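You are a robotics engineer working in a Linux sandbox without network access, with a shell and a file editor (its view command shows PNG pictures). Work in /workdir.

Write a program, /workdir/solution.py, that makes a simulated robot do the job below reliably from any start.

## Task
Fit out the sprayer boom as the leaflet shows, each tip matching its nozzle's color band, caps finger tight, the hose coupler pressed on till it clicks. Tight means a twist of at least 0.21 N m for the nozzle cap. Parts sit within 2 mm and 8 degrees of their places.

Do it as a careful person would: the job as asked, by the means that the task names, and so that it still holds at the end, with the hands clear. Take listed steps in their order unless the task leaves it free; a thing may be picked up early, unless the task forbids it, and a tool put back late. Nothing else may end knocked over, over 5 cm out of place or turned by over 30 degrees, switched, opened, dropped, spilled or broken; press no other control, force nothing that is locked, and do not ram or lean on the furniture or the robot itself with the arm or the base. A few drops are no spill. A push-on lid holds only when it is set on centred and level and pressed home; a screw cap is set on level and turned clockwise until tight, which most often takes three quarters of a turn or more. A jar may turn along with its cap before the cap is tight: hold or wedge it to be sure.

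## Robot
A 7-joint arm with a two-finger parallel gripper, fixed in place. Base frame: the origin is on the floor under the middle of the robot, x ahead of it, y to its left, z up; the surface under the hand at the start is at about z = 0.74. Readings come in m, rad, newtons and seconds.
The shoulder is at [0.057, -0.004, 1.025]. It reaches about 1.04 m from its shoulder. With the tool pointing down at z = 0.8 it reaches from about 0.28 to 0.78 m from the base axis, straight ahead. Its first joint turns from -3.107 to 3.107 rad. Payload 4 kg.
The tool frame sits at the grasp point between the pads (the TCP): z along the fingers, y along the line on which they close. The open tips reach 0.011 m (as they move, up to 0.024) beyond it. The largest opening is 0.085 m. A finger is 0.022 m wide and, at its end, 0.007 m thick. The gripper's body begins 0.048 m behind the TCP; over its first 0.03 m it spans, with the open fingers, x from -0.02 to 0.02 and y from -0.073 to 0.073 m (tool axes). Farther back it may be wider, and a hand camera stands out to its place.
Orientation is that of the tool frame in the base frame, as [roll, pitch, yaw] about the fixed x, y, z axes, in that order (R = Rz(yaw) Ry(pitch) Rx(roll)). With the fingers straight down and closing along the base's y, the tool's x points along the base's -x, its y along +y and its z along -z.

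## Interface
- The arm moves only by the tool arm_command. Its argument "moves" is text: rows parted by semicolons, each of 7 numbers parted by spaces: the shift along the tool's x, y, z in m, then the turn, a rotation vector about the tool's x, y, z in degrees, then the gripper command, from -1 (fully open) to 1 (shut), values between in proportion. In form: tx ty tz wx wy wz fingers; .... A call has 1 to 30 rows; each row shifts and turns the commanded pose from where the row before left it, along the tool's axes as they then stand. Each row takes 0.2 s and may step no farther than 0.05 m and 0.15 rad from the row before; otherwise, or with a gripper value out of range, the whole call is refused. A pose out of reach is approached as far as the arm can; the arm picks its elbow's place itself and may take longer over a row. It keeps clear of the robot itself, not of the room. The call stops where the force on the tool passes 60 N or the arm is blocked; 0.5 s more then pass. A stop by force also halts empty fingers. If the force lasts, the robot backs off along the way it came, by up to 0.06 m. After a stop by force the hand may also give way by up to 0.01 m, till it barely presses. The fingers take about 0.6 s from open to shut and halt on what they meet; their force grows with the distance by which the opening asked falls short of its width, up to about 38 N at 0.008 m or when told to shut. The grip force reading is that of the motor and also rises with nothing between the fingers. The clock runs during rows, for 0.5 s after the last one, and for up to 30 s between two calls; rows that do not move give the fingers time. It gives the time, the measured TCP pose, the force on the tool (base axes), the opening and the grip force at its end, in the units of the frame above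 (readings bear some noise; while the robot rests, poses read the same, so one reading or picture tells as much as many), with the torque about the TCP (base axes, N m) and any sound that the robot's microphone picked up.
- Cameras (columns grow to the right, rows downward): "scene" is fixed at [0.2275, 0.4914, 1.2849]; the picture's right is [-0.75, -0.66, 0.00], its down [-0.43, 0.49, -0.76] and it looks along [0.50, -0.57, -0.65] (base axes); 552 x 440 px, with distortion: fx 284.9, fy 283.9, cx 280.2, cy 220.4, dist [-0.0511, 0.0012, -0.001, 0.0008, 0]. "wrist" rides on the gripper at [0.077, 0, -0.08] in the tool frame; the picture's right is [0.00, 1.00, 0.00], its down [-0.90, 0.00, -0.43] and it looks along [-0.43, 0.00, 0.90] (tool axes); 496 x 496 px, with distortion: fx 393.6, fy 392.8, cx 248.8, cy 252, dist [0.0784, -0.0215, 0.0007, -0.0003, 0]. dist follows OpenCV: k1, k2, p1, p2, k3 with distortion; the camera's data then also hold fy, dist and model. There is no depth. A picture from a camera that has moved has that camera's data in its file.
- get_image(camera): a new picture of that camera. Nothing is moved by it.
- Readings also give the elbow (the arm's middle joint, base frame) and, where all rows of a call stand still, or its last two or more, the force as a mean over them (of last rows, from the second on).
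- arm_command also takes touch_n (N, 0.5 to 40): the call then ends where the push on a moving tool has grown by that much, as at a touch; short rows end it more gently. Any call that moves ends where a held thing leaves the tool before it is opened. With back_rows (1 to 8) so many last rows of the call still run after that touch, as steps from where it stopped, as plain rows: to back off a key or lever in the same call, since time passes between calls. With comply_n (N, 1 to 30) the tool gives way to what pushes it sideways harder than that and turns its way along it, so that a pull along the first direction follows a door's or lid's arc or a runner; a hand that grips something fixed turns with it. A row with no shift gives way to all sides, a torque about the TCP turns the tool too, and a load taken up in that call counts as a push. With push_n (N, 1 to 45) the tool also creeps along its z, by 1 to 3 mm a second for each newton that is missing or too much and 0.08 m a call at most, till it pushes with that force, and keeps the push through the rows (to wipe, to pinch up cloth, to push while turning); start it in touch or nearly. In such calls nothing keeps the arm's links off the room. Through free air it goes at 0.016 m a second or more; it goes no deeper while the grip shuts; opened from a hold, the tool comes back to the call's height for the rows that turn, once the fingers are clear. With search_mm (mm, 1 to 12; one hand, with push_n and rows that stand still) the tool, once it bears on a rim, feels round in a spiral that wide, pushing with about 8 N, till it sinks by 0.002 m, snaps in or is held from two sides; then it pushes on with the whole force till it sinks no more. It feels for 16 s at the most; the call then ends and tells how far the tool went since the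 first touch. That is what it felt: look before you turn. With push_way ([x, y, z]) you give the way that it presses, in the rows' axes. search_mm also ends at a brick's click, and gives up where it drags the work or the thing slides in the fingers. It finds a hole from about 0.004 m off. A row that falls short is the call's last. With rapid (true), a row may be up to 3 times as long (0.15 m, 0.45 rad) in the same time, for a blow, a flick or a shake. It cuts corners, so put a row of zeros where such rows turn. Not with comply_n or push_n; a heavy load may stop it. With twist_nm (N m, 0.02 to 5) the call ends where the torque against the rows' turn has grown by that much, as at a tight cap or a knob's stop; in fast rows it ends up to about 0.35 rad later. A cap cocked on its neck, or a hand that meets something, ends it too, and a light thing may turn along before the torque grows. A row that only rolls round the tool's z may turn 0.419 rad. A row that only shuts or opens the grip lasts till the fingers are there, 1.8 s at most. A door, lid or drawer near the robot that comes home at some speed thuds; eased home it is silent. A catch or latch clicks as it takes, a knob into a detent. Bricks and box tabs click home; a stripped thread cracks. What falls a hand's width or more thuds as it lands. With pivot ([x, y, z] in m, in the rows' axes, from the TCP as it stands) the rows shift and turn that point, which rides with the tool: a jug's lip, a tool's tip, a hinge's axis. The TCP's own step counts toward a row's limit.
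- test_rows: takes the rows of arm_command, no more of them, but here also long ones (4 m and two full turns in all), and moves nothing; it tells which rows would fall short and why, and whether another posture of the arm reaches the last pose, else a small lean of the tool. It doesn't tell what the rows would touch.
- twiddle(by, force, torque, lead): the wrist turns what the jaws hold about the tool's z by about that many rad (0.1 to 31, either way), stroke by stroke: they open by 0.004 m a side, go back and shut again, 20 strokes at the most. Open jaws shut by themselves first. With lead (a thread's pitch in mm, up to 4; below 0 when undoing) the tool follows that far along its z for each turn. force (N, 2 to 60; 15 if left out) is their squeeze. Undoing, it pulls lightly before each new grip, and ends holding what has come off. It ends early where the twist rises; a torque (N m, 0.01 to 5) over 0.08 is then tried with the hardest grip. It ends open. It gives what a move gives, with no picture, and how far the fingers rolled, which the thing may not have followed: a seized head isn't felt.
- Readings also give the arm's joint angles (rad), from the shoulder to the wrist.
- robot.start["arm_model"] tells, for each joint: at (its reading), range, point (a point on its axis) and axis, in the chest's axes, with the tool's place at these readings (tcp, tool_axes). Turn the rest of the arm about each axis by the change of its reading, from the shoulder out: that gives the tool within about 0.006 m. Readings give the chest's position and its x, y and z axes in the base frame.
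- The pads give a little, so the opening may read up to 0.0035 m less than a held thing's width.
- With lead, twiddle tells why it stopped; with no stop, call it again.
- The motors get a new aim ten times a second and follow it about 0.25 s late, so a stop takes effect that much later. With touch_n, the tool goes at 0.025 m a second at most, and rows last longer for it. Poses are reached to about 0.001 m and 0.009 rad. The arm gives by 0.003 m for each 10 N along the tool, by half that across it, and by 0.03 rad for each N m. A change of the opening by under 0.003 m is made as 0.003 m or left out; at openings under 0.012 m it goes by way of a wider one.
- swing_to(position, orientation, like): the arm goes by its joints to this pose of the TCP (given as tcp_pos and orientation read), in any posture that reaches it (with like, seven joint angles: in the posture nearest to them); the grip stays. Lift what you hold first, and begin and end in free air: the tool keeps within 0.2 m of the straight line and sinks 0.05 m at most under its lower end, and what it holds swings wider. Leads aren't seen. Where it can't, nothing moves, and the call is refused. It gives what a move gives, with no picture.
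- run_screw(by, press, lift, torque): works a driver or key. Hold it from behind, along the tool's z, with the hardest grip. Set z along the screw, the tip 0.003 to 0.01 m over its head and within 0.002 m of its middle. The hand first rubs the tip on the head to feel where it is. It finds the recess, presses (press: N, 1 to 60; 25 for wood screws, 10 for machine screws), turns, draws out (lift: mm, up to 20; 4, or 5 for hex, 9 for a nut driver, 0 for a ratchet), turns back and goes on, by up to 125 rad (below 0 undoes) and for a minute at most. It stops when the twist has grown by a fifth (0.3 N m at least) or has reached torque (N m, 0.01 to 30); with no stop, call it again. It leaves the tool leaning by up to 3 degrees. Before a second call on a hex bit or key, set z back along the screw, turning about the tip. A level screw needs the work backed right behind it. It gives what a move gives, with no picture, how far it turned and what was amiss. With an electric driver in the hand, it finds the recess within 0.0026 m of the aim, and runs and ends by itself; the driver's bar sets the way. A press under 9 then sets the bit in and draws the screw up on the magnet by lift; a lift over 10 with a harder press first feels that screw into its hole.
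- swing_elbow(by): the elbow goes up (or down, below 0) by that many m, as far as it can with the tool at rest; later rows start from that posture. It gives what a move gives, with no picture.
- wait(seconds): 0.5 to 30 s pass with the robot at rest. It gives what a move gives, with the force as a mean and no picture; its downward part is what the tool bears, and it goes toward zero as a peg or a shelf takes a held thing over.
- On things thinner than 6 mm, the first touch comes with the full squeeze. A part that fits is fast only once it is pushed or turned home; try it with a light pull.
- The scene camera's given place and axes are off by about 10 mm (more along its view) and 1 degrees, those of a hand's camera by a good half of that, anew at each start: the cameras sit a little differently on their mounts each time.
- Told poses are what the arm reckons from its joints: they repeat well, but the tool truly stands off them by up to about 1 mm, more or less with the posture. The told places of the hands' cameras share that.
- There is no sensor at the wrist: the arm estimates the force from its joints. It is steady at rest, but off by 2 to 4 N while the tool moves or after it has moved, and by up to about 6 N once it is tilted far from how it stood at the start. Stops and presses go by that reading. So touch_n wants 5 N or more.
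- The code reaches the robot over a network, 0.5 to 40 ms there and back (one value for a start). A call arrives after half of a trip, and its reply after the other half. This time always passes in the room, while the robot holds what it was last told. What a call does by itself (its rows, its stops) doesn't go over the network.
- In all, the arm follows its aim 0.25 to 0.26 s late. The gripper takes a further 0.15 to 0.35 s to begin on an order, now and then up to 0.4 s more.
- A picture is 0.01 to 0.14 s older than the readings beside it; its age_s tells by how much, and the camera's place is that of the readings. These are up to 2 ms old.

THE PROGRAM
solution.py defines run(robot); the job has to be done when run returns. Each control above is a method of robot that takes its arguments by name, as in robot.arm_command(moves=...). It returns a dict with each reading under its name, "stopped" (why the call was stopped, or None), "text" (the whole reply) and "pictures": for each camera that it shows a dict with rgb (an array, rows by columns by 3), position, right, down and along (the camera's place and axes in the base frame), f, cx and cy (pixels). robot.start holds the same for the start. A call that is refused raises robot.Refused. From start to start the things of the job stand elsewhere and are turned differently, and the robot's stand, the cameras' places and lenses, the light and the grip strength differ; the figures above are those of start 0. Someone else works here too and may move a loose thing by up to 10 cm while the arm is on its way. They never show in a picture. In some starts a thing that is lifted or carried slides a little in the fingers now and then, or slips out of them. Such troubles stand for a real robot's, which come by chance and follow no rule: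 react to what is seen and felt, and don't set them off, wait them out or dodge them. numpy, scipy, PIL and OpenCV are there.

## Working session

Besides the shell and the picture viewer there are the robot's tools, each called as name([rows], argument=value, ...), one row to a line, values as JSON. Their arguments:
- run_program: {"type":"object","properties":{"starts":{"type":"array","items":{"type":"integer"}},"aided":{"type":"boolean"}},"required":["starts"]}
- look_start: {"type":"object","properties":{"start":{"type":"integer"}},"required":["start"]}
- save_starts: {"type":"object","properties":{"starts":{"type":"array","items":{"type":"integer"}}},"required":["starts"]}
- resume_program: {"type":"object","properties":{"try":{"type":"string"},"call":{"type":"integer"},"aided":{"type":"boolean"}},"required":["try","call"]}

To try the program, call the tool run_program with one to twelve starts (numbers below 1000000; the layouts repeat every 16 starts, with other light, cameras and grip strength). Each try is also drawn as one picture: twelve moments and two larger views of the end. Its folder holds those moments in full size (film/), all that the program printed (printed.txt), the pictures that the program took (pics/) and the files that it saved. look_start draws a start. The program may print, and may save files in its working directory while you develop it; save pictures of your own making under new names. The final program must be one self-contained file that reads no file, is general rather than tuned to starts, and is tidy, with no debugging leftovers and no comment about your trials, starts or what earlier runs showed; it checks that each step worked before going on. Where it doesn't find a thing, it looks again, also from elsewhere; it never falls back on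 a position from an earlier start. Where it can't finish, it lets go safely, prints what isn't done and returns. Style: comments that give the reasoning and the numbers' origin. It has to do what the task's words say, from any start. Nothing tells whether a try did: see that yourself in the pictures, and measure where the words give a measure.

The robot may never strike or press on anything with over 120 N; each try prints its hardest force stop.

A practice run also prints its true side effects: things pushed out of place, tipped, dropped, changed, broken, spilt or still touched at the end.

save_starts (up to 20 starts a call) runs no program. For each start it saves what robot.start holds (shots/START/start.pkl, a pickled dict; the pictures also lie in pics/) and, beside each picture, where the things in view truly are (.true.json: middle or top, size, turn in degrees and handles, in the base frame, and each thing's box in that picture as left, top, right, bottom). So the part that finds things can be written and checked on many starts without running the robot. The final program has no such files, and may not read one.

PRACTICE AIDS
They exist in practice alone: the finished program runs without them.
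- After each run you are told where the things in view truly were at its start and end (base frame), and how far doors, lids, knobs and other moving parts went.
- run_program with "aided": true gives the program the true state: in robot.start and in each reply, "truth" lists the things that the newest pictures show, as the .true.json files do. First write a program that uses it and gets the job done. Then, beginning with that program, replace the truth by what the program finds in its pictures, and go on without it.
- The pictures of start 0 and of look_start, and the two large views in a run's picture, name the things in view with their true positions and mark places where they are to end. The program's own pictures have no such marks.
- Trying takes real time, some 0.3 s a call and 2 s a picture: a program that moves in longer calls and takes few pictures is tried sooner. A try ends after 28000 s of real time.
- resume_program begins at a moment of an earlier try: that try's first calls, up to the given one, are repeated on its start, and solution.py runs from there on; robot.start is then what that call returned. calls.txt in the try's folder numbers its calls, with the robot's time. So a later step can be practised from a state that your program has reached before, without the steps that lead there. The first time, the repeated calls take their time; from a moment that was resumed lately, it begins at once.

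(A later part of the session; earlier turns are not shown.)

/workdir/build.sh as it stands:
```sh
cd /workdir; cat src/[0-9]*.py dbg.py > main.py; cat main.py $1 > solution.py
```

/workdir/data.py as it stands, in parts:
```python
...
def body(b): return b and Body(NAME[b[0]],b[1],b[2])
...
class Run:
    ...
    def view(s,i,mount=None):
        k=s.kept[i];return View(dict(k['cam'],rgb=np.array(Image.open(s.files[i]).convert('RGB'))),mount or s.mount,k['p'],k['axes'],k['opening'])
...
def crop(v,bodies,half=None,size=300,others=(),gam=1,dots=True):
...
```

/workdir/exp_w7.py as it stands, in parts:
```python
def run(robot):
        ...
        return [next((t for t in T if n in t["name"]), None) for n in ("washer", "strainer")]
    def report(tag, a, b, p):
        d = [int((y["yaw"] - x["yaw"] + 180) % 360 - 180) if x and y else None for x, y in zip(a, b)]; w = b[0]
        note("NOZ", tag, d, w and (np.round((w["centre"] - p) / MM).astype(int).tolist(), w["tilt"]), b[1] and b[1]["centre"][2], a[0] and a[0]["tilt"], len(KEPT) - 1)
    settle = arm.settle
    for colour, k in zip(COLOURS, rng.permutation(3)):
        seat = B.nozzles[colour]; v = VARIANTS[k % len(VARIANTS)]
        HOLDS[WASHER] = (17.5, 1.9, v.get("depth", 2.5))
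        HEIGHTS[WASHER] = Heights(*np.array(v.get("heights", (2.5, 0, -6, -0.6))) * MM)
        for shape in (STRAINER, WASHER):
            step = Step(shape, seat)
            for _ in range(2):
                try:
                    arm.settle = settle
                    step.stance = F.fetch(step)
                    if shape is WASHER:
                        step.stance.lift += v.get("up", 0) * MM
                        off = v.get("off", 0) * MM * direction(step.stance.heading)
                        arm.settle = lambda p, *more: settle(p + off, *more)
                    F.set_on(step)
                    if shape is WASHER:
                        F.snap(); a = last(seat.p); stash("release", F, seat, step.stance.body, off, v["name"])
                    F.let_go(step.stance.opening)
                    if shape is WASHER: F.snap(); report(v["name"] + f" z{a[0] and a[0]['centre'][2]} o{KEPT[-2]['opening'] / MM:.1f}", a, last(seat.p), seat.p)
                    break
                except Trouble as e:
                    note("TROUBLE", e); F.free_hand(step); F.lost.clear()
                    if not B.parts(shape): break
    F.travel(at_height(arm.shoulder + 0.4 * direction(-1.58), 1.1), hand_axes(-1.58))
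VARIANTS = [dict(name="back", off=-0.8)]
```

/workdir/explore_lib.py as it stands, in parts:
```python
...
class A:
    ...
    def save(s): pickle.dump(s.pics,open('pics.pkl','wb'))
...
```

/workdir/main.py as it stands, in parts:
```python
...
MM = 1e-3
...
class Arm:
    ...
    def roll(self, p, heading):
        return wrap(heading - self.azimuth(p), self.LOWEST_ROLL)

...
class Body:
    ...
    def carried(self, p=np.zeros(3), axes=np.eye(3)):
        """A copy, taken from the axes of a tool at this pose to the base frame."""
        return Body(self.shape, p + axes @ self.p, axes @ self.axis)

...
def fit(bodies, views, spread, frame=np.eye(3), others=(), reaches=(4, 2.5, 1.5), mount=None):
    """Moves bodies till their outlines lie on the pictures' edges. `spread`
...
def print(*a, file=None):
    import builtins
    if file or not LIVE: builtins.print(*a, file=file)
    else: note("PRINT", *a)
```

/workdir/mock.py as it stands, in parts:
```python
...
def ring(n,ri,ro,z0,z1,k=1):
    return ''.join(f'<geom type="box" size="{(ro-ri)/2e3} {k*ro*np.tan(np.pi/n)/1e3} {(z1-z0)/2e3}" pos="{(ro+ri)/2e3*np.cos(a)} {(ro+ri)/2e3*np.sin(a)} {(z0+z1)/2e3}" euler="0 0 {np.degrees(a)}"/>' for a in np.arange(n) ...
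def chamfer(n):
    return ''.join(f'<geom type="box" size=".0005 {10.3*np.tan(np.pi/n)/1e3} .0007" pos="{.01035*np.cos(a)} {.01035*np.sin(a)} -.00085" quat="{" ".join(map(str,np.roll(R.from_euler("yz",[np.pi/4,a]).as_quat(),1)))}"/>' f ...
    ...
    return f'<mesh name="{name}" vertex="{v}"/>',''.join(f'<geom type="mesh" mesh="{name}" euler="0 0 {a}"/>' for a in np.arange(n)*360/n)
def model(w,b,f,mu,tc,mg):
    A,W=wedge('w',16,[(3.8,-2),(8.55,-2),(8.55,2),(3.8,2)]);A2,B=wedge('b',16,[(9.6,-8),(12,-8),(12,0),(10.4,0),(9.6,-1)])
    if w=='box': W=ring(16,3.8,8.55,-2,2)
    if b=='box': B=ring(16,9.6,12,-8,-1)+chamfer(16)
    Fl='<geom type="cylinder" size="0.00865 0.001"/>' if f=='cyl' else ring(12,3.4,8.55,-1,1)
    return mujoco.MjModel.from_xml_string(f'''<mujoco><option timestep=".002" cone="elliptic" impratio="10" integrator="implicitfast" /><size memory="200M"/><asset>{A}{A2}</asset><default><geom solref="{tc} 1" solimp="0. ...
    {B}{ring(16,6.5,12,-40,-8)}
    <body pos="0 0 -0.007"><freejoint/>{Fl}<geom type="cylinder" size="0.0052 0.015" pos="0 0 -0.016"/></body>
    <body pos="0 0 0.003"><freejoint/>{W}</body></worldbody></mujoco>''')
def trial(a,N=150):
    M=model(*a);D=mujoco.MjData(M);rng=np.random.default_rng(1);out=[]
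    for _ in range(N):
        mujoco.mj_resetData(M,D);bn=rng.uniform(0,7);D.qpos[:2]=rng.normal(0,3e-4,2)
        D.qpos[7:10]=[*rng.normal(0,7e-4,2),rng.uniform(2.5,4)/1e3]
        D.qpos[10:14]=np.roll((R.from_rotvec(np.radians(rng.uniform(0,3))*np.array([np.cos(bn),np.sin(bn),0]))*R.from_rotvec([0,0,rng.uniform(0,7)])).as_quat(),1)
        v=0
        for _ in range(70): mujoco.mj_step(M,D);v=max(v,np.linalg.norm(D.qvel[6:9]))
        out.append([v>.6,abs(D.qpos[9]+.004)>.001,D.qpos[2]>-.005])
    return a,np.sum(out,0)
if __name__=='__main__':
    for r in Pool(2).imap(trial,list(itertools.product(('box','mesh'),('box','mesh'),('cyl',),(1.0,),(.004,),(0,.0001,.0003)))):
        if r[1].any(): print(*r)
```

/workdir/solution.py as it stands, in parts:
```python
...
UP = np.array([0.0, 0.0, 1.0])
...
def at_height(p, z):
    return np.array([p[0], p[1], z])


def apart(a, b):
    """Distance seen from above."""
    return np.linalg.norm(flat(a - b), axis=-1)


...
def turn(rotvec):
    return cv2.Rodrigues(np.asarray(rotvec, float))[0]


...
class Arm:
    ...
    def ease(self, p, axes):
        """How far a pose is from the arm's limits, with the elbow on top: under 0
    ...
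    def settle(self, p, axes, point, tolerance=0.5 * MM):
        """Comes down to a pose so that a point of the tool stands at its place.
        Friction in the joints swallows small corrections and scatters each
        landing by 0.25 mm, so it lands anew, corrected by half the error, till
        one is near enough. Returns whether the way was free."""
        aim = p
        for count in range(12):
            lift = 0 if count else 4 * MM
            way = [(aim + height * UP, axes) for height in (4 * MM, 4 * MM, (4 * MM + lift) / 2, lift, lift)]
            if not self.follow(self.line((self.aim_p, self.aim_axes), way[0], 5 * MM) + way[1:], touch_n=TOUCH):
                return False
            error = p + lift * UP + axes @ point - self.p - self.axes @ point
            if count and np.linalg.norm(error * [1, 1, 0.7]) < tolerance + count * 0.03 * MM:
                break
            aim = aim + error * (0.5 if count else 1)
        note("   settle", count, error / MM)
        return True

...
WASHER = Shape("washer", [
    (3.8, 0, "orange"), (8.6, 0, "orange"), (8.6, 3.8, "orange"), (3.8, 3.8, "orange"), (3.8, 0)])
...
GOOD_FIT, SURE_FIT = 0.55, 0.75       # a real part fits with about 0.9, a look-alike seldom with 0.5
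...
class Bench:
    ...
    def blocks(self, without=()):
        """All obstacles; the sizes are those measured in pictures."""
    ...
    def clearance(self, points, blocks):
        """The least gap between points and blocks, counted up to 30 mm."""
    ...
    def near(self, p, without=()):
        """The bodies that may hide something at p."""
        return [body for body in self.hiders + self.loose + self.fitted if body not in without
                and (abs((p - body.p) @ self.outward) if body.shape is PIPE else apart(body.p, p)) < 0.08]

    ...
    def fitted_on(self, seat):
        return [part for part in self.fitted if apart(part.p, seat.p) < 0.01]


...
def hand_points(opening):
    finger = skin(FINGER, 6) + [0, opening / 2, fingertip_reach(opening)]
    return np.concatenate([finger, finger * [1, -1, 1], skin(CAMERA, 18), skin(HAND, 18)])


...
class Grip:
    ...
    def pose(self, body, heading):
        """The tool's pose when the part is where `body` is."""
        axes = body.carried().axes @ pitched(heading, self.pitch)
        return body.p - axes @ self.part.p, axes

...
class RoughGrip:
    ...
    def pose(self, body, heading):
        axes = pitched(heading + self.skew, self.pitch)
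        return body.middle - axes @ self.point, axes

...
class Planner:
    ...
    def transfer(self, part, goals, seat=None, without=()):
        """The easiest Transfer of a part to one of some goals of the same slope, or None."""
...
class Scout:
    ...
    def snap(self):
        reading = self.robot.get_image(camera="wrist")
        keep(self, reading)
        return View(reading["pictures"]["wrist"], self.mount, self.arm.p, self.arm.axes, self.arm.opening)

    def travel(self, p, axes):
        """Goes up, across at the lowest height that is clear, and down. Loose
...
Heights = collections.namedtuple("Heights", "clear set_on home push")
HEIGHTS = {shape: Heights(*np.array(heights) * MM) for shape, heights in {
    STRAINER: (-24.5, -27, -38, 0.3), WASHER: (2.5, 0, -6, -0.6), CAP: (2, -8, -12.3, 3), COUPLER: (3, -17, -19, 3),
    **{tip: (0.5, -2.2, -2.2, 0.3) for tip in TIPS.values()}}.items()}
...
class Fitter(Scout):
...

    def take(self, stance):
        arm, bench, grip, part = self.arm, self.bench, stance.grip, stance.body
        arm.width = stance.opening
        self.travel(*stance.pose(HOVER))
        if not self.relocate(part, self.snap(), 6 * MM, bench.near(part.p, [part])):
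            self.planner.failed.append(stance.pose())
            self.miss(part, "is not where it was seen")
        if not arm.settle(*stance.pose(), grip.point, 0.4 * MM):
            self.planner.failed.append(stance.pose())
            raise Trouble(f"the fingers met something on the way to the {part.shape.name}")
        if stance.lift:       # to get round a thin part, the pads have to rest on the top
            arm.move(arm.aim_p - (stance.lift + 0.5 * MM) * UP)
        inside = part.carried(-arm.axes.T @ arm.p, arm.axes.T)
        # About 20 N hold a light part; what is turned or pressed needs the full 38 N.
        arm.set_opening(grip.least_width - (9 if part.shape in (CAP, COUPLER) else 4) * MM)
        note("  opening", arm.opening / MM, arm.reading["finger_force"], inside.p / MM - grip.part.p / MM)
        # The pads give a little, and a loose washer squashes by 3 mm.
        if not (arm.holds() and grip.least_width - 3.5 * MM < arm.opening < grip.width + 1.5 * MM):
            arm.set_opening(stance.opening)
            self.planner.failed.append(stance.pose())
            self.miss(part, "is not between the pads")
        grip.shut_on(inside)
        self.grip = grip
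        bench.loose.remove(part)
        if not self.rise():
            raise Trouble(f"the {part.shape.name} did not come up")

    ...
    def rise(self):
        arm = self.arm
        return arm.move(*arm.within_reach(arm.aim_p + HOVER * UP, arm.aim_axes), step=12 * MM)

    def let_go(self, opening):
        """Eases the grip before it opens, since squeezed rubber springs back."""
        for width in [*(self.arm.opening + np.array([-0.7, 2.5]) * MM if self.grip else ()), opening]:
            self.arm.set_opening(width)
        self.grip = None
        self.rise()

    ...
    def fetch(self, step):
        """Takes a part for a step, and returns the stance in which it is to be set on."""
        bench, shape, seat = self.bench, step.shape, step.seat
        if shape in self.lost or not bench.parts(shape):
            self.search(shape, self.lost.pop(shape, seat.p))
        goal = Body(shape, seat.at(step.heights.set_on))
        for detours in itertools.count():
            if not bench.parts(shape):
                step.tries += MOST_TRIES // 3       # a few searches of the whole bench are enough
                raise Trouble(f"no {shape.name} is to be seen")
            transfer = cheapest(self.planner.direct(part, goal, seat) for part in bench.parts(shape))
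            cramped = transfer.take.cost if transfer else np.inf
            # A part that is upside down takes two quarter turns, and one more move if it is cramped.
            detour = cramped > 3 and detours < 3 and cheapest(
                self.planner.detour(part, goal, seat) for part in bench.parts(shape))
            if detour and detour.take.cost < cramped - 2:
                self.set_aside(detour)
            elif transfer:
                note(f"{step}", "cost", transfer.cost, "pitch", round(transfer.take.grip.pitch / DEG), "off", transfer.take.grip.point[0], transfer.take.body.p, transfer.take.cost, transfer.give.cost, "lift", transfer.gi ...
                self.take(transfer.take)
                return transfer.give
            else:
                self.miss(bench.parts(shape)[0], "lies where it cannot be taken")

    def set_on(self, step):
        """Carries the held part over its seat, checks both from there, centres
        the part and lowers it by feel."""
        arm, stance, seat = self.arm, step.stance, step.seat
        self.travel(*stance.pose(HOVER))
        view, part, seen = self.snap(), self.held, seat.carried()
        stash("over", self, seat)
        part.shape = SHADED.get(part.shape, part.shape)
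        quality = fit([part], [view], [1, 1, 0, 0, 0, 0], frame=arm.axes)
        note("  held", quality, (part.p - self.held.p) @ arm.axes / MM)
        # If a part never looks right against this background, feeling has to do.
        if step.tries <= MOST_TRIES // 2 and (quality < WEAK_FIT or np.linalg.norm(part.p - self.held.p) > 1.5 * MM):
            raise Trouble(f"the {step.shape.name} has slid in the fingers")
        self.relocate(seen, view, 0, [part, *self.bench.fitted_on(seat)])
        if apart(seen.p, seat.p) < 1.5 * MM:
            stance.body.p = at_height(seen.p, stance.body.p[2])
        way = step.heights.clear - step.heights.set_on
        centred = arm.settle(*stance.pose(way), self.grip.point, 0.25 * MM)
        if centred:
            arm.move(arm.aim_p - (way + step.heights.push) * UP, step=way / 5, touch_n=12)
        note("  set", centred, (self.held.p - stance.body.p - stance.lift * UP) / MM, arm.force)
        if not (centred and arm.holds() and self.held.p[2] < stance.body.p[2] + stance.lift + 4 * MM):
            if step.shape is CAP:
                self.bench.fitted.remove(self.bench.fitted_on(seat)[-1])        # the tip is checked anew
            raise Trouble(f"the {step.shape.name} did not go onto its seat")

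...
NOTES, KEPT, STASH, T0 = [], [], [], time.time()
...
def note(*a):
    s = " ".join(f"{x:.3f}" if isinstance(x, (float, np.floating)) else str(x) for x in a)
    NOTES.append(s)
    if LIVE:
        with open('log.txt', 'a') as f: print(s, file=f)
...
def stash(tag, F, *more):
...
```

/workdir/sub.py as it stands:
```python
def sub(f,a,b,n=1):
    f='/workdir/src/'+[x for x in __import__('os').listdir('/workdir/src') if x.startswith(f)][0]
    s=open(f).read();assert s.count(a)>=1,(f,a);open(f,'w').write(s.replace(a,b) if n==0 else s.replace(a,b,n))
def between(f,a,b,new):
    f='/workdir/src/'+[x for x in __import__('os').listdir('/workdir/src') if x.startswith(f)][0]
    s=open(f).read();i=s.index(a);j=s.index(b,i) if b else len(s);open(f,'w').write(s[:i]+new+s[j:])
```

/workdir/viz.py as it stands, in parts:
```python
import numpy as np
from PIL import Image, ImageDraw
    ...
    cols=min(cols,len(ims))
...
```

run_program(starts=[338,354,370,386,402,418,434,450,466,482,498,514], aided=true)

```text
start 338: the program ran to its end; ended at 298 s after 159 calls; force stops 0; side effects: sb seal2 on the floor; picture: runs/051_start338/film.png
truly, at the start (base frame, m): nozzle strainer middle [0.478, 0.26, 0.756], turned -36.0 degrees; sealing washer middle [0.611, 0.322, 0.769], turned -107.0 degrees; red spray tip middle [0.52, -0.082, 0.748], turned -172.0 degrees; nozzle strainer middle [0.557, 0.162, 0.756], turned -33.0 degrees; sealing washer middle [0.599, 0.284, 0.769], turned -107.0 degrees; yellow spray tip middle [0.61, -0.038, 0.748], turned -82.0 degrees; nozzle strainer middle [0.493, 0.329, 0.756], turned -11.0 degrees; sealing washer middle [0.587, 0.246, 0.769], turned -107.0 degrees; blue spray tip middle [0.553, -0.133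, 0.748], turned -134.0 degrees; nozzle cap middle [0.488, -0.181, 0.748], turned -136.0 degrees; nozzle cap middle [0.484, 0.114, 0.748], turned 13.0 degrees; nozzle cap middle [0.693, -0.207, 0.748], turned 24.0 degrees; hose coupler middle [0.641, 0.108, 0.755], turned 66.0 degrees; bump knob middle [0.51, -0.47, 0.751], turned -90.0 degrees
truly, at the end (base frame, m): sealing washer middle [0.69, 0.29, 0.824], turned -110.0 degrees; nozzle cap middle [0.488, -0.181, 0.748], turned -136.0 degrees; nozzle cap middle [0.484, 0.114, 0.748], turned 13.0 degrees; nozzle cap middle [0.693, -0.207, 0.748], turned 24.0 degrees; hose coupler middle [0.641, 0.108, 0.755], turned 66.0 degrees

start 354: the program ran to its end; ended at 303 s after 162 calls; force stops 0; side effects: none; picture: runs/051_start354/film.png
truly, at the start (base frame, m): nozzle strainer middle [0.478, 0.26, 0.756], turned -36.0 degrees; sealing washer middle [0.611, 0.322, 0.769], turned -107.0 degrees; red spray tip middle [0.52, -0.082, 0.748], turned -172.0 degrees; nozzle strainer middle [0.557, 0.162, 0.756], turned -33.0 degrees; sealing washer middle [0.599, 0.284, 0.769], turned -107.0 degrees; yellow spray tip middle [0.61, -0.038, 0.748], turned -82.0 degrees; nozzle strainer middle [0.493, 0.329, 0.756], turned -11.0 degrees; sealing washer middle [0.587, 0.246, 0.769], turned -107.0 degrees; blue spray tip middle [0.553, -0.133, 0.748], turned -134.0 degrees; nozzle cap middle [0.488, -0.181, 0.748], turned -136.0 degrees; nozzle cap middle [0.484, 0.114, 0.748], turned 13.0 degrees; nozzle cap middle [0.693, -0.207, 0.748], turned 24.0 degrees; hose coupler middle [0.641, 0.108, 0.755], turned 66.0 degrees; nozzle rack middle [0.617, 0.341, 0.756], turned -107.0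 degrees
truly, at the end (base frame, m): sealing washer middle [0.689, 0.29, 0.824], turned -112.0 degrees; red spray tip middle [0.52, -0.082, 0.748], turned -172.0 degrees; yellow spray tip middle [0.61, -0.038, 0.748], turned -82.0 degrees; blue spray tip middle [0.553, -0.133, 0.748], turned -134.0 degrees; nozzle cap middle [0.488, -0.181, 0.748], turned -136.0 degrees; nozzle cap middle [0.484, 0.114, 0.748], turned 13.0 degrees; nozzle cap middle [0.693, -0.207, 0.748], turned 24.0 degrees; hose coupler middle [0.641, 0.108, 0.755], turned 66.0 degrees

start 370: the program ran to its end; ended at 456 s after 235 calls; force stops 0; side effects: none; picture: runs/051_start370/film.png
truly, at the start (base frame, m): nozzle strainer middle [0.478, 0.26, 0.756], turned -36.0 degrees; sealing washer middle [0.611, 0.322, 0.769], turned -107.0 degrees; red spray tip middle [0.52, -0.082, 0.748], turned -172.0 degrees; nozzle strainer middle [0.557, 0.162, 0.756], turned -33.0 degrees; sealing washer middle [0.599, 0.284, 0.769], turned -107.0 degrees; yellow spray tip middle [0.61, -0.038, 0.748], turned -82.0 degrees; nozzle strainer middle [0.493, 0.329, 0.756], turned -11.0 degrees; sealing washer middle [0.587, 0.246, 0.769], turned -107.0 degrees; blue spray tip middle [0.553, -0.133, 0.748], turned -134.0 degrees; nozzle cap middle [0.488, -0.181, 0.748], turned -136.0 degrees; nozzle cap middle [0.484, 0.114, 0.748], turned 13.0 degrees; nozzle cap middle [0.693, -0.207, 0.748], turned 24.0 degrees; hose coupler middle [0.641, 0.108, 0.755], turned 66.0 degrees; nozzle rack middle [0.617, 0.341, 0.756], turned -107.0 degrees
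truly, at the end (base frame, m): red spray tip middle [0.52, -0.082, 0.748], turned -172.0 degrees; nozzle strainer middle [0.526, 0.022, 0.756], turned 90.0 degrees; yellow spray tip middle [0.61, -0.038, 0.748], turned -82.0 degrees; blue spray tip middle [0.553, -0.133, 0.748], turned -134.0 degrees; nozzle cap middle [0.488, -0.181, 0.748], turned -136.0 degrees; nozzle cap middle [0.484, 0.114, 0.748], turned 13.0 degrees; nozzle cap middle [0.693, -0.207, 0.748], turned 24.0 degrees; hose coupler middle [0.641, 0.108, 0.755], turned 66.0 degrees

start 386: the program ran to its end; ended at 298 s after 162 calls; force stops 0; side effects: none; picture: runs/051_start386/film.png
truly, at the start (base frame, m): nozzle strainer middle [0.478, 0.26, 0.756], turned -36.0 degrees; sealing washer middle [0.611, 0.322, 0.769], turned -107.0 degrees; red spray tip middle [0.52, -0.082, 0.748], turned -172.0 degrees; nozzle strainer middle [0.557, 0.162, 0.756], turned -33.0 degrees; sealing washer middle [0.599, 0.284, 0.769], turned -107.0 degrees; yellow spray tip middle [0.61, -0.038, 0.748], turned -82.0 degrees; nozzle strainer middle [0.493, 0.329, 0.756], turned -11.0 degrees; sealing washer middle [0.587, 0.246, 0.769], turned -107.0 degrees; blue spray tip middle [0.553, -0.133, 0.748], turned -134.0 degrees; nozzle cap middle [0.488, -0.181, 0.748], turned -136.0 degrees; nozzle cap middle [0.484, 0.114, 0.748], turned 13.0 degrees; nozzle cap middle [0.693, -0.207, 0.748], turned 24.0 degrees; hose coupler middle [0.641, 0.108, 0.755], turned 66.0 degrees; nozzle rack middle [0.617, 0.341, 0.756], turned -107.0 degrees
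truly, at the end (base frame, m): nozzle cap middle [0.488, -0.181, 0.748], turned -136.0 degrees; nozzle cap middle [0.693, -0.207, 0.748], turned 24.0 degrees

start 402: the program ran to its end; ended at 319 s after 173 calls; force stops 0; side effects: none; picture: runs/051_start402/film.png
truly, at the start (base frame, m): nozzle strainer middle [0.478, 0.259, 0.756], turned -36.0 degrees; sealing washer middle [0.612, 0.322, 0.769], turned -108.0 degrees; red spray tip middle [0.52, -0.082, 0.748], turned -172.0 degrees; nozzle strainer middle [0.557, 0.162, 0.756], turned -33.0 degrees; sealing washer middle [0.599, 0.284, 0.769], turned -108.0 degrees; yellow spray tip middle [0.61, -0.038, 0.748], turned -82.0 degrees; nozzle strainer middle [0.493, 0.329, 0.756], turned -11.0 degrees; sealing washer middle [0.587, 0.246, 0.769], turned -108.0 degrees; blue spray tip middle [0.553, -0.134, 0.748], turned -134.0 degrees; nozzle cap middle [0.488, -0.181, 0.748], turned -136.0 degrees; nozzle cap middle [0.484, 0.114, 0.748], turned 13.0 degrees; nozzle cap middle [0.693, -0.208, 0.748], turned 24.0 degrees; hose coupler middle [0.641, 0.108, 0.755], turned 66.0 degrees
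truly, at the end (base frame, m): red spray tip middle [0.52, -0.082, 0.748], turned -172.0 degrees; blue spray tip middle [0.553, -0.134, 0.748], turned -134.0 degrees; nozzle cap middle [0.488, -0.181, 0.748], turned -136.0 degrees; nozzle cap middle [0.484, 0.114, 0.748], turned 13.0 degrees; nozzle cap middle [0.693, -0.208, 0.748], turned 24.0 degrees; hose coupler middle [0.641, 0.108, 0.755], turned 66.0 degrees

start 418: the program ran to its end; ended at 321 s after 174 calls; force stops 0; side effects: none; picture: runs/051_start418/film.png
truly, at the start (base frame, m): nozzle strainer middle [0.478, 0.259, 0.756], turned -36.0 degrees; sealing washer middle [0.612, 0.322, 0.769], turned -108.0 degrees; red spray tip middle [0.52, -0.082, 0.748], turned -172.0 degrees; nozzle strainer middle [0.557, 0.162, 0.756], turned -33.0 degrees; sealing washer middle [0.599, 0.284, 0.769], turned -108.0 degrees; yellow spray tip middle [0.61, -0.038, 0.748], turned -82.0 degrees; nozzle strainer middle [0.493, 0.329, 0.756], turned -11.0 degrees; sealing washer middle [0.587, 0.246, 0.769], turned -108.0 degrees; blue spray tip middle [0.553, -0.134, 0.748], turned -134.0 degrees; nozzle cap middle [0.488, -0.181, 0.748], turned -136.0 degrees; nozzle cap middle [0.484, 0.114, 0.748], turned 13.0 degrees; nozzle cap middle [0.693, -0.208, 0.748], turned 24.0 degrees; hose coupler middle [0.641, 0.108, 0.755], turned 66.0 degrees; nozzle rack middle [0.618, 0.341, 0.756], turned -108.0 degrees
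truly, at the end (base frame, m): red spray tip middle [0.52, -0.082, 0.748], turned -172.0 degrees; yellow spray tip middle [0.61, -0.038, 0.748], turned -82.0 degrees; sealing washer middle [0.689, -0.09, 0.824], turned -142.0 degrees; blue spray tip middle [0.553, -0.134, 0.748], turned -134.0 degrees; nozzle cap middle [0.488, -0.181, 0.748], turned -136.0 degrees; nozzle cap middle [0.484, 0.114, 0.748], turned 13.0 degrees; nozzle cap middle [0.693, -0.208, 0.748], turned 24.0 degrees; hose coupler middle [0.641, 0.108, 0.755], turned 66.0 degrees

start 434: the program ran to its end; ended at 299 s after 162 calls; force stops 0; side effects: none; picture: runs/051_start434/film.png
truly, at the start (base frame, m): nozzle strainer middle [0.478, 0.259, 0.756], turned -36.0 degrees; sealing washer middle [0.612, 0.322, 0.769], turned -108.0 degrees; red spray tip middle [0.52, -0.082, 0.748], turned -172.0 degrees; nozzle strainer middle [0.557, 0.162, 0.756], turned -33.0 degrees; sealing washer middle [0.599, 0.284, 0.769], turned -108.0 degrees; yellow spray tip middle [0.61, -0.038, 0.748], turned -82.0 degrees; nozzle strainer middle [0.493, 0.329, 0.756], turned -11.0 degrees; sealing washer middle [0.587, 0.246, 0.769], turned -108.0 degrees; blue spray tip middle [0.553, -0.134, 0.748], turned -134.0 degrees; nozzle cap middle [0.488, -0.181, 0.748], turned -136.0 degrees; nozzle cap middle [0.484, 0.114, 0.748], turned 13.0 degrees; nozzle cap middle [0.693, -0.208, 0.748], turned 24.0 degrees; hose coupler middle [0.641, 0.108, 0.755], turned 66.0 degrees; bump knob middle [0.51, -0.47, 0.751], turned -90.0 degrees; wound spool middle [0.6, -0.55, 0.765], turned -90.0 degrees
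truly, at the end (base frame, m): red spray tip middle [0.52, -0.082, 0.748], turned -172.0 degrees; yellow spray tip middle [0.61, -0.038, 0.748], turned -82.0 degrees; nozzle cap middle [0.488, -0.181, 0.748], turned -136.0 degrees; nozzle cap middle [0.484, 0.114, 0.748], turned 13.0 degrees; nozzle cap middle [0.693, -0.208, 0.748], turned 24.0 degrees; hose coupler middle [0.641, 0.108, 0.755], turned 66.0 degrees

start 450: the program ran to its end; ended at 312 s after 168 calls; force stops 0; side effects: sb seal0 on the floor; picture: runs/051_start450/film.png
truly, at the start (base frame, m): nozzle strainer middle [0.478, 0.26, 0.756], turned -36.0 degrees; sealing washer middle [0.611, 0.322, 0.769], turned -107.0 degrees; red spray tip middle [0.52, -0.082, 0.748], turned -172.0 degrees; nozzle strainer middle [0.557, 0.162, 0.756], turned -33.0 degrees; sealing washer middle [0.599, 0.284, 0.769], turned -107.0 degrees; yellow spray tip middle [0.61, -0.038, 0.748], turned -82.0 degrees; nozzle strainer middle [0.493, 0.329, 0.756], turned -11.0 degrees; sealing washer middle [0.587, 0.246, 0.769], turned -107.0 degrees; blue spray tip middle [0.553, -0.133, 0.748], turned -134.0 degrees; nozzle cap middle [0.488, -0.181, 0.748], turned -136.0 degrees; nozzle cap middle [0.484, 0.114, 0.748], turned 13.0 degrees; nozzle cap middle [0.693, -0.207, 0.748], turned 24.0 degrees; hose coupler middle [0.641, 0.108, 0.755], turned 66.0 degrees; nozzle rack middle [0.617, 0.341, 0.756], turned -107.0 degrees
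truly, at the end (base frame, m): red spray tip middle [0.52, -0.082, 0.748], turned -172.0 degrees; yellow spray tip middle [0.61, -0.038, 0.748], turned -82.0 degrees; blue spray tip middle [0.553, -0.133, 0.748], turned -134.0 degrees; nozzle cap middle [0.488, -0.181, 0.748], turned -136.0 degrees; nozzle cap middle [0.484, 0.114, 0.748], turned 13.0 degrees; nozzle cap middle [0.693, -0.207, 0.748], turned 24.0 degrees; hose coupler middle [0.641, 0.108, 0.755], turned 66.0 degrees

start 466: the program ran to its end; ended at 316 s after 171 calls; force stops 0; side effects: none; picture: runs/051_start466/film.png
truly, at the start (base frame, m): nozzle strainer middle [0.478, 0.26, 0.756], turned -36.0 degrees; sealing washer middle [0.611, 0.322, 0.769], turned -107.0 degrees; red spray tip middle [0.52, -0.082, 0.748], turned -172.0 degrees; nozzle strainer middle [0.557, 0.162, 0.756], turned -33.0 degrees; sealing washer middle [0.599, 0.284, 0.769], turned -107.0 degrees; yellow spray tip middle [0.61, -0.038, 0.748], turned -82.0 degrees; nozzle strainer middle [0.493, 0.329, 0.756], turned -11.0 degrees; sealing washer middle [0.587, 0.246, 0.769], turned -107.0 degrees; blue spray tip middle [0.553, -0.133, 0.748], turned -134.0 degrees; nozzle cap middle [0.488, -0.181, 0.748], turned -136.0 degrees; nozzle cap middle [0.484, 0.114, 0.748], turned 13.0 degrees; nozzle cap middle [0.693, -0.207, 0.748], turned 24.0 degrees; hose coupler middle [0.641, 0.108, 0.755], turned 66.0 degrees; nozzle rack middle [0.617, 0.341, 0.756], turned -107.0 degrees
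truly, at the end (base frame, m): red spray tip middle [0.52, -0.082, 0.748], turned -172.0 degrees; yellow spray tip middle [0.61, -0.038, 0.748], turned -82.0 degrees; nozzle strainer middle [0.69, -0.09, 0.806], turned -61.0 degrees; sealing washer middle [0.715, -0.1, 0.757], turned -91.0 degrees; blue spray tip middle [0.553, -0.133, 0.748], turned -134.0 degrees; nozzle cap middle [0.488, -0.181, 0.748], turned -136.0 degrees; nozzle cap middle [0.484, 0.114, 0.748], turned 13.0 degrees; nozzle cap middle [0.693, -0.207, 0.748], turned 24.0 degrees; hose coupler middle [0.641, 0.108, 0.755], turned 66.0 degrees

start 482: the program ran to its end; ended at 414 s after 217 calls; force stops 0; side effects: none; picture: runs/051_start482/film.png
truly, at the start (base frame, m): nozzle strainer middle [0.478, 0.259, 0.756], turned -36.0 degrees; red spray tip middle [0.52, -0.082, 0.748], turned -172.0 degrees; nozzle strainer middle [0.557, 0.162, 0.756], turned -33.0 degrees; yellow spray tip middle [0.61, -0.038, 0.748], turned -82.0 degrees; nozzle strainer middle [0.493, 0.329, 0.756], turned -11.0 degrees; blue spray tip middle [0.553, -0.134, 0.748], turned -134.0 degrees; nozzle cap middle [0.488, -0.181, 0.748], turned -136.0 degrees; nozzle cap middle [0.484, 0.114, 0.748], turned 13.0 degrees; nozzle cap middle [0.693, -0.208, 0.748], turned 24.0 degrees; hose coupler middle [0.641, 0.108, 0.755], turned 66.0 degrees; leaflet middle [0.915, 0.054, 0.873], turned -92.0 degrees
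truly, at the end (base frame, m): nozzle strainer middle [0.46, 0.343, 0.747], turned 5.0 degrees; nozzle cap middle [0.488, -0.181, 0.748], turned -136.0 degrees; nozzle cap middle [0.484, 0.114, 0.748], turned 13.0 degrees; nozzle cap middle [0.693, -0.208, 0.748], turned 24.0 degrees; hose coupler middle [0.641, 0.108, 0.755], turned 66.0 degrees

start 498: the program ran to its end; ended at 298 s after 162 calls; force stops 0; side effects: none; picture: runs/051_start498/film.png
truly, at the start (base frame, m): nozzle strainer middle [0.478, 0.26, 0.756], turned -36.0 degrees; sealing washer middle [0.611, 0.322, 0.769], turned -107.0 degrees; nozzle strainer middle [0.557, 0.162, 0.756], turned -33.0 degrees; sealing washer middle [0.599, 0.284, 0.769], turned -107.0 degrees; yellow spray tip middle [0.61, -0.038, 0.748], turned -82.0 degrees; nozzle strainer middle [0.493, 0.329, 0.756], turned -11.0 degrees; sealing washer middle [0.587, 0.246, 0.769], turned -107.0 degrees; nozzle cap middle [0.488, -0.181, 0.748], turned -136.0 degrees; nozzle cap middle [0.484, 0.114, 0.748], turned 13.0 degrees; nozzle cap middle [0.693, -0.207, 0.748], turned 24.0 degrees; hose coupler middle [0.641, 0.108, 0.755], turned 66.0 degrees; nozzle rack middle [0.617, 0.341, 0.756], turned -107.0 degrees
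truly, at the end (base frame, m): nozzle strainer middle [0.689, 0.29, 0.806], turned 28.0 degrees; sealing washer middle [0.644, 0.261, 0.742], turned -139.0 degrees; yellow spray tip middle [0.61, -0.038, 0.748], turned -82.0 degrees; nozzle cap middle [0.488, -0.181, 0.748], turned -136.0 degrees; nozzle cap middle [0.484, 0.114, 0.748], turned 13.0 degrees; nozzle cap middle [0.693, -0.207, 0.748], turned 24.0 degrees; hose coupler middle [0.641, 0.108, 0.755], turned 66.0 degrees

start 514: the program ran to its end; ended at 375 s after 191 calls; force stops 0; side effects: none; picture: runs/051_start514/film.png
truly, at the start (base frame, m): nozzle strainer middle [0.478, 0.26, 0.756], turned -36.0 degrees; sealing washer middle [0.611, 0.322, 0.769], turned -107.0 degrees; red spray tip middle [0.52, -0.082, 0.748], turned -172.0 degrees; nozzle strainer middle [0.557, 0.162, 0.756], turned -33.0 degrees; sealing washer middle [0.599, 0.284, 0.769], turned -107.0 degrees; yellow spray tip middle [0.61, -0.038, 0.748], turned -82.0 degrees; nozzle strainer middle [0.493, 0.329, 0.756], turned -11.0 degrees; sealing washer middle [0.587, 0.246, 0.769], turned -107.0 degrees; blue spray tip middle [0.553, -0.133, 0.748], turned -134.0 degrees; nozzle cap middle [0.488, -0.181, 0.748], turned -136.0 degrees; nozzle cap middle [0.484, 0.114, 0.748], turned 13.0 degrees; nozzle cap middle [0.693, -0.207, 0.748], turned 24.0 degrees; hose coupler middle [0.641, 0.108, 0.755], turned 66.0 degrees
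truly, at the end (base frame, m): red spray tip middle [0.52, -0.082, 0.748], turned -172.0 degrees; yellow spray tip middle [0.61, -0.038, 0.748], turned -82.0 degrees; sealing washer middle [0.79, -0.127, 0.742], turned 144.0 degrees; blue spray tip middle [0.553, -0.133, 0.748], turned -134.0 degrees; nozzle cap middle [0.488, -0.181, 0.748], turned -136.0 degrees; nozzle cap middle [0.484, 0.114, 0.748], turned 13.0 degrees; nozzle cap middle [0.693, -0.207, 0.748], turned 24.0 degrees; hose coupler middle [0.641, 0.108, 0.755], turned 66.0 degrees
```

```bash
cd /workdir && OMP_NUM_THREADS=1 python t30.py 051; grep -HE "^NOZ" runs/051*/log.txt | grep -v ", 0) 0.806" | cut -c15-
```

```text
pose xy | picture xy | rest xy | h | kick
[[ -1.06   0.04  -0.44   0.43  -1.06   0.15   2.     1.  ]
 [ -1.06  -0.1   -1.18   0.25  -0.36   0.23   1.94   1.  ]
 [ -1.1    0.15  -0.98   0.01  -0.64  -0.05   0.99  -1.  ]
 [ -0.75   0.42  -0.92   0.38  -0.62   0.27   1.76   2.  ]
 [ -0.82   0.01  -0.89  -0.07  -0.74  -0.3    1.51  -2.  ]
 [ -0.75   0.07  -0.81   0.01   0.74  -0.41   0.9   -2.  ]
 [ -0.96  -0.05  -1.33   0.08  -0.48  -0.02   1.62   2.  ]
 [ -0.28  -0.08  -0.38   0.04  -0.6   -0.27   1.62  -2.  ]
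 [ -0.8    0.23  -0.92  -0.19  -0.46   0.02   1.53  -2.  ]
 [ -0.71   0.04  -0.44  -0.19  -0.55  -0.16   1.85   3.  ]
 [ -0.71  -0.18  -1.25  -0.33  -0.7   -0.38   1.64   3.  ]
 [ -0.99   0.09  -0.79  -0.16  -0.68  -0.35   1.8   -3.  ]
 [ -0.6    0.23  -0.07   0.13  -0.17   0.12   1.99   3.  ]
 [ -0.68  -0.18  -0.86  -0.01  -0.2   -0.03   1.97  -3.  ]
 [ -0.92  -0.21  -1.16   0.03   0.67   0.23   1.48   3.  ]
 [ -0.97  -0.14  -1.38   0.02  -0.15  -0.25   1.18   3.  ]
 [ -0.66   0.23  -0.03   0.17  -0.78  -0.07   1.39   3.  ]
 [ -0.67   0.21  -0.83   0.6   -0.5    0.55   1.37   4.  ]
 [ -0.36   0.26  -0.7    0.18  -0.67  -0.34   1.16   4.  ]
 [ -0.89  -0.15  -0.9    0.06  -0.57  -0.15   1.9    4.  ]
 [ -0.41  -0.03  -0.46   0.    -0.31   0.57   2.29   4.  ]
 [ -0.61   0.22  -1.04   0.22  -0.29   0.32   1.58   4.  ]
 [ -0.86   0.06  -1.03  -0.07  -0.78  -0.     1.18   5.  ]
 [ -1.23  -0.12  -1.1    0.11  -0.51   0.17   1.93   5.  ]
 [ -0.68   0.09  -0.66   0.05  -0.44   0.28   1.94 -13.  ]
 [ -0.79  -0.29  -1.61  -0.18   0.7    0.09   1.17 -14.  ]
 [ -0.67   0.16  -0.73   0.13  -0.16   0.34   1.7   28.  ]
 [ -1.15  -0.27  -1.4    0.01   0.33   0.56   1.56  29.  ]
 [ -0.9   -0.26  -0.88  -0.12  -1.21  -0.18   2.35 -85.  ]
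 [ -0.86   0.34  -1.05   0.19   0.     0.     1.03 999.  ]
 [ -1.06  -0.11  -1.3   -0.06   0.     0.     1.28 999.  ]
 [ -0.48  -0.15  -0.29   0.06   0.     0.     1.3  999.  ]
 [ -1.05  -0.34  -0.71  -0.15   0.     0.     1.79 999.  ]
 [ -0.71   0.09  -0.52   0.09   0.     0.     2.19 999.  ]
 [ -0.85  -0.33  -1.36  -0.42   0.     0.     1.43 999.  ]]
370/log.txt:NOZ back z0.831 o17.2 [-2, None] ([0, 0, -5], 0) None 1 72
402/log.txt:NOZ back z0.831 o17.3 [None, -2] None 0.806 2 32
450/log.txt:NOZ back z0.832 o17.2 [None, 19] None 0.806 2 26
450/log.txt:NOZ back z0.832 o17.2 [-85, 17] ([-2, 0, -3], 163) 0.806 2 38
466/log.txt:NOZ back z0.831 o17.2 [29, -11] ([-1, -1, 2], 90) 0.806 2 26
466/log.txt:NOZ back z0.831 o17.2 [49, -1] ([25, -10, -72], 90) 0.806 1 38
482/log.txt:NOZ back z0.832 o17.2 [-14, None] ([0, 0, -6], 0) None 1 71
498/log.txt:NOZ back z0.832 o17.3 [None, 65] None 0.806 1 26
514/log.txt:NOZ back z0.832 o17.2 [None, 75] None 0.806 1 26
514/log.txt:NOZ back z0.832 o17.2 [None, -2] None 0.806 2 51
```

```bash
cd /workdir && python - <<'E'
s=open('mock.py').read()
s=s.replace('def model(w,b,f,mu,tc,ns):','def model(w,b,f,mu,tc,mg):').replace('noslip_iterations="{ns}"/>','/><size memory="200M"/>').replace('condim="4"/>','condim="4" margin="{mg}"/>')
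s=s.replace("(1.0,),(.004,.01),(0,3))","(1.0,),(.004,),(0,.0001,.0003))").replace("('cyl','ring')","('cyl',)").replace("N=60","N=150").replace("rng.normal(0,4e-4,2)","rng.normal(0,7e-4,2)")
open('mock.py','w').write(s)
E
time OMP_NUM_THREADS=1 python mock.py 2>&1 | tail -14; rm -f MUJOCO_LOG.TXT
cat > t31.py <<'E'
from data import *
ims=[]
for n in [d for d in sorted(os.listdir('runs')) if d[:3]==sys.argv[1]][:4]:
    r=Run(n);s=[s for s in r.stash if s['tag']=='release'][0];i=s['n']-1;k0=r.kept[i];seat=body(s['more'][0]);held=body(k0['held']).carried(k0['p'],k0['axes'])
    v=r.view(i);fit([held],[v],[1,1,0,0,0,0],others=[seat]);fit([seat],[v],[1,1,0,0,0,0],others=[held])
    ims.append(crop(v,[held,seat],half=20*MM,size=400,others=[held,seat],gam=.6))
Image.fromarray(np.hstack(ims)).save('v/c.png')
E
python t31.py 051
```

```text
('box', 'box', 'cyl', 1.0, 0.004, 0) [ 0 28  0]
('box', 'box', 'cyl', 1.0, 0.004, 0.0001) [34 66  0]
('box', 'box', 'cyl', 1.0, 0.004, 0.0003) [ 98 149   0]
('box', 'mesh', 'cyl', 1.0, 0.004, 0) [ 0 22  0]
('box', 'mesh', 'cyl', 1.0, 0.004, 0.0001) [ 0 50  0]
('box', 'mesh', 'cyl', 1.0, 0.004, 0.0003) [  0 150   0]
('mesh', 'box', 'cyl', 1.0, 0.004, 0) [ 0 31  0]
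('mesh', 'box', 'cyl', 1.0, 0.004, 0.0001) [ 0 49  0]
('mesh', 'box', 'cyl', 1.0, 0.004, 0.0003) [  0 150   0]
('mesh', 'mesh', 'cyl', 1.0, 0.004, 0) [ 0 29  0]
('mesh', 'mesh', 'cyl', 1.0, 0.004, 0.0001) [ 0 52  0]
('mesh', 'mesh', 'cyl', 1.0, 0.004, 0.0003) [  0 150   0]
real	0m19.426s
user	0m36.810s
sys	0m0.125s
```

View /workdir/v/c.png

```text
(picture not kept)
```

```bash
cd /workdir && cat > mock2.py <<'E'
from mock import *
def model2(n,m,ri,ch,mg,gap):
    B=ring(m,ri,12,-8,-1)+chamfer(m) if ch else ring(m,ri,12,-8,0)
    return mujoco.MjModel.from_xml_string(f'''<mujoco><option timestep=".002" cone="elliptic" impratio="10" integrator="implicitfast"/><size memory="100M"/><default><geom solref=".004 1" solimp="0.95 0.99 0.001" friction=".6" condim="4"/></default><worldbody>
    {B}{ring(m,6.5,12,-40,-8)}
    <body pos="0 0 -0.007"><freejoint/><geom type="cylinder" size="0.00865 0.001"/><geom type="cylinder" size="0.0052 0.015" pos="0 0 -0.016"/></body>
    <body pos="0 0 0.003"><freejoint/>{ring(n,3.8,8.55,-2,2).replace('<geom',f'<geom margin="{mg/1e3}" gap="{gap/1e3}"')}</body></worldbody></mujoco>''')
def drops(M,off,tilt,h,N=50,yaw=None):
    D=mujoco.MjData(M);rng=np.random.default_rng(1);out=[]
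    for _ in range(N):
        mujoco.mj_resetData(M,D);an,bn=rng.uniform(0,2*np.pi,2)
        D.qpos[7:10]=[off*np.cos(an)/1e3,off*np.sin(an)/1e3,(2+h+rng.uniform(0,.6)+8.6*np.sin(np.radians(tilt)))/1e3]
        D.qpos[10:14]=np.roll((R.from_rotvec(np.radians(tilt)*np.array([np.cos(bn),np.sin(bn),0]))*R.from_rotvec([0,0,rng.uniform(0,7) if yaw is None else np.radians(yaw)])).as_quat(),1)
        v=0
        for _ in range(60): mujoco.mj_step(M,D);v=max(v,np.linalg.norm(D.qvel[6:9]))
        out.append(v>.7)
    return int(100*np.mean(out))
def row(a):
    M=model2(*a);return a,[[drops(M,off,t,1) for t in(.1,1.5,6)] for off in(.1,.4,.7,1.)]
if __name__=='__main__':
    for r in Pool(2).imap(row,[(n,n,9.6,ch,mg,gap) for n in(12,16) for ch in(0,1) for mg,gap in((.1,0),(.2,0),(0,.5),(0,1))]): print(*r)
E
time OMP_NUM_THREADS=1 python mock2.py 2>&1 | tail -20; rm -f MUJOCO_LOG.TXT
```

```text
(12, 12, 9.6, 0, 0.1, 0) [[0, 0, 0], [0, 0, 0], [0, 4, 0], [2, 4, 2]]
(12, 12, 9.6, 0, 0.2, 0) [[0, 0, 0], [0, 0, 0], [10, 16, 14], [24, 20, 14]]
(12, 12, 9.6, 0, 0, 0.5) [[0, 0, 0], [0, 0, 2], [0, 2, 14], [10, 12, 22]]
(12, 12, 9.6, 0, 0, 1) [[0, 0, 26], [0, 0, 32], [8, 12, 38], [52, 62, 46]]
(12, 12, 9.6, 1, 0.1, 0) [[0, 0, 0], [0, 0, 0], [4, 10, 4], [2, 8, 2]]
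(12, 12, 9.6, 1, 0.2, 0) [[0, 0, 0], [0, 0, 8], [16, 26, 18], [26, 14, 24]]
(12, 12, 9.6, 1, 0, 0.5) [[0, 0, 40], [54, 64, 64], [56, 72, 64], [80, 78, 50]]
(12, 12, 9.6, 1, 0, 1) [[100, 96, 96], [100, 100, 94], [92, 88, 88], [80, 96, 84]]
(16, 16, 9.6, 0, 0.1, 0) [[0, 0, 0], [0, 0, 0], [0, 0, 0], [6, 10, 2]]
(16, 16, 9.6, 0, 0.2, 0) [[0, 0, 0], [0, 0, 0], [0, 0, 2], [20, 40, 20]]
(16, 16, 9.6, 0, 0, 0.5) [[0, 0, 2], [0, 0, 2], [0, 0, 22], [14, 22, 48]]
(16, 16, 9.6, 0, 0, 1) [[0, 0, 20], [6, 2, 38], [30, 50, 57], [70, 70, 60]]
(16, 16, 9.6, 1, 0.1, 0) [[0, 0, 0], [0, 0, 0], [2, 2, 2], [4, 10, 0]]
(16, 16, 9.6, 1, 0.2, 0) [[0, 0, 0], [0, 0, 0], [14, 22, 24], [16, 28, 24]]
(16, 16, 9.6, 1, 0, 0.5) [[0, 0, 2], [42, 54, 84], [56, 80, 80], [84, 84, 64]]
(16, 16, 9.6, 1, 0, 1) [[96, 96, 92], [100, 98, 98], [86, 76, 80], [78, 76, 76]]
real	1m11.228s
user	2m16.535s
sys	0m0.236s
```

```bash
cd /workdir && cp -r src src_old2 && python - <<'E'
from sub import *
sub('70','''    def take(self, stance):
''','''    def pinpoint(self, body, stance, others):
        """Shifts a body level to where it shows from just over a stance. One
        picture cannot tell nearer from higher, so the hand is also turned across."""
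        arm, (p, axes) = self.arm, stance.pose(12 * MM)
        arm.width = 60 * MM
        views, trial = [], body.carried()
        for turned in (axes @ turn(side * np.pi / 2 * UP) for side in (-1, 1, 0)):
            gap = self.bench.clearance(p + hand_points(arm.width) @ turned.T, self.bench.blocks())
            if arm.ease(p, turned) >= 0 and gap > 4 * MM:
                self.travel(p, turned)
                views.append(self.snap())
        if len(views) > 1 and fit([trial], views, [1, 1, 1, 0, 0, 0], others=others) > GOOD_FIT:
            note("  pinpoint", len(KEPT) - 1, len(views), body.shape.name, (trial.p - body.p) @ axes / MM)
            stash("pinpoint", self, body, trial, len(views))
            body.p = at_height(trial.p, body.p[2])

    def take(self, stance):
''')
sub('70','''        if not arm.settle(*stance.pose(), grip.point, 0.4 * MM):
''','''        if part.shape is WASHER:
            self.pinpoint(part, stance, bench.near(part.p, [part]))
            arm.width = stance.opening
            self.travel(*stance.pose(12 * MM))
        if not arm.settle(*stance.pose(), grip.point, 0.4 * MM):
''')
sub('70','''                self.take(transfer.take)
                return transfer.give
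''','''                if shape is WASHER:
                    self.pinpoint(seat, transfer.give, bench.fitted_on(seat))
                    transfer.give.body.p = at_height(seat.p, goal.p[2])
                self.take(transfer.take)
                return transfer.give
''')
sub('70','''        if apart(seen.p, seat.p) < 1.5 * MM:
''','''        if apart(seen.p, seat.p) < 1.5 * MM and step.shape is not WASHER:
''')
sub('70','''        centred = arm.settle(*stance.pose(way), self.grip.point, 0.25 * MM)
        if centred:
''','''        centred = arm.settle(*stance.pose(way), self.grip.point, (0.1 if step.shape is WASHER else 0.25) * MM)
        if centred and step.shape is not WASHER:
''')
sub('70','WASHER: (2.5, 0, -6, -0.6)','WASHER: (0.6, 0, -6, 0)')
sub('20','for count in range(12):','for count in range(25):')
sub('20','''np.linalg.norm(error * [1, 1, 0.7]) < tolerance + count * 0.03 * MM:''','''np.linalg.norm(error / [tolerance, tolerance, 0.55 * MM]) < 1 + count / 12:''')
s=open('exp_w7.py').read()
s=s.replace('''        HEIGHTS[WASHER] = Heights(*np.array(v.get("heights", (2.5, 0, -6, -0.6))) * MM)
''','')
s=s[:s.index('VARIANTS = ')]+'VARIANTS = [dict(name="tight")]\n'
s=s.replace('''                    F.let_go(step.stance.opening)
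''','''                    rise = F.rise; p0 = arm.p
                    F.rise = lambda: (note("  drift", (arm.p - p0) / MM), rise())[1]
                    F.let_go(step.stance.opening); F.rise = rise
''')
open('exp_w7.py','w').write(s)
E
sh build.sh exp_w7.py; python -m py_compile solution.py
```

```text
(no output)
```

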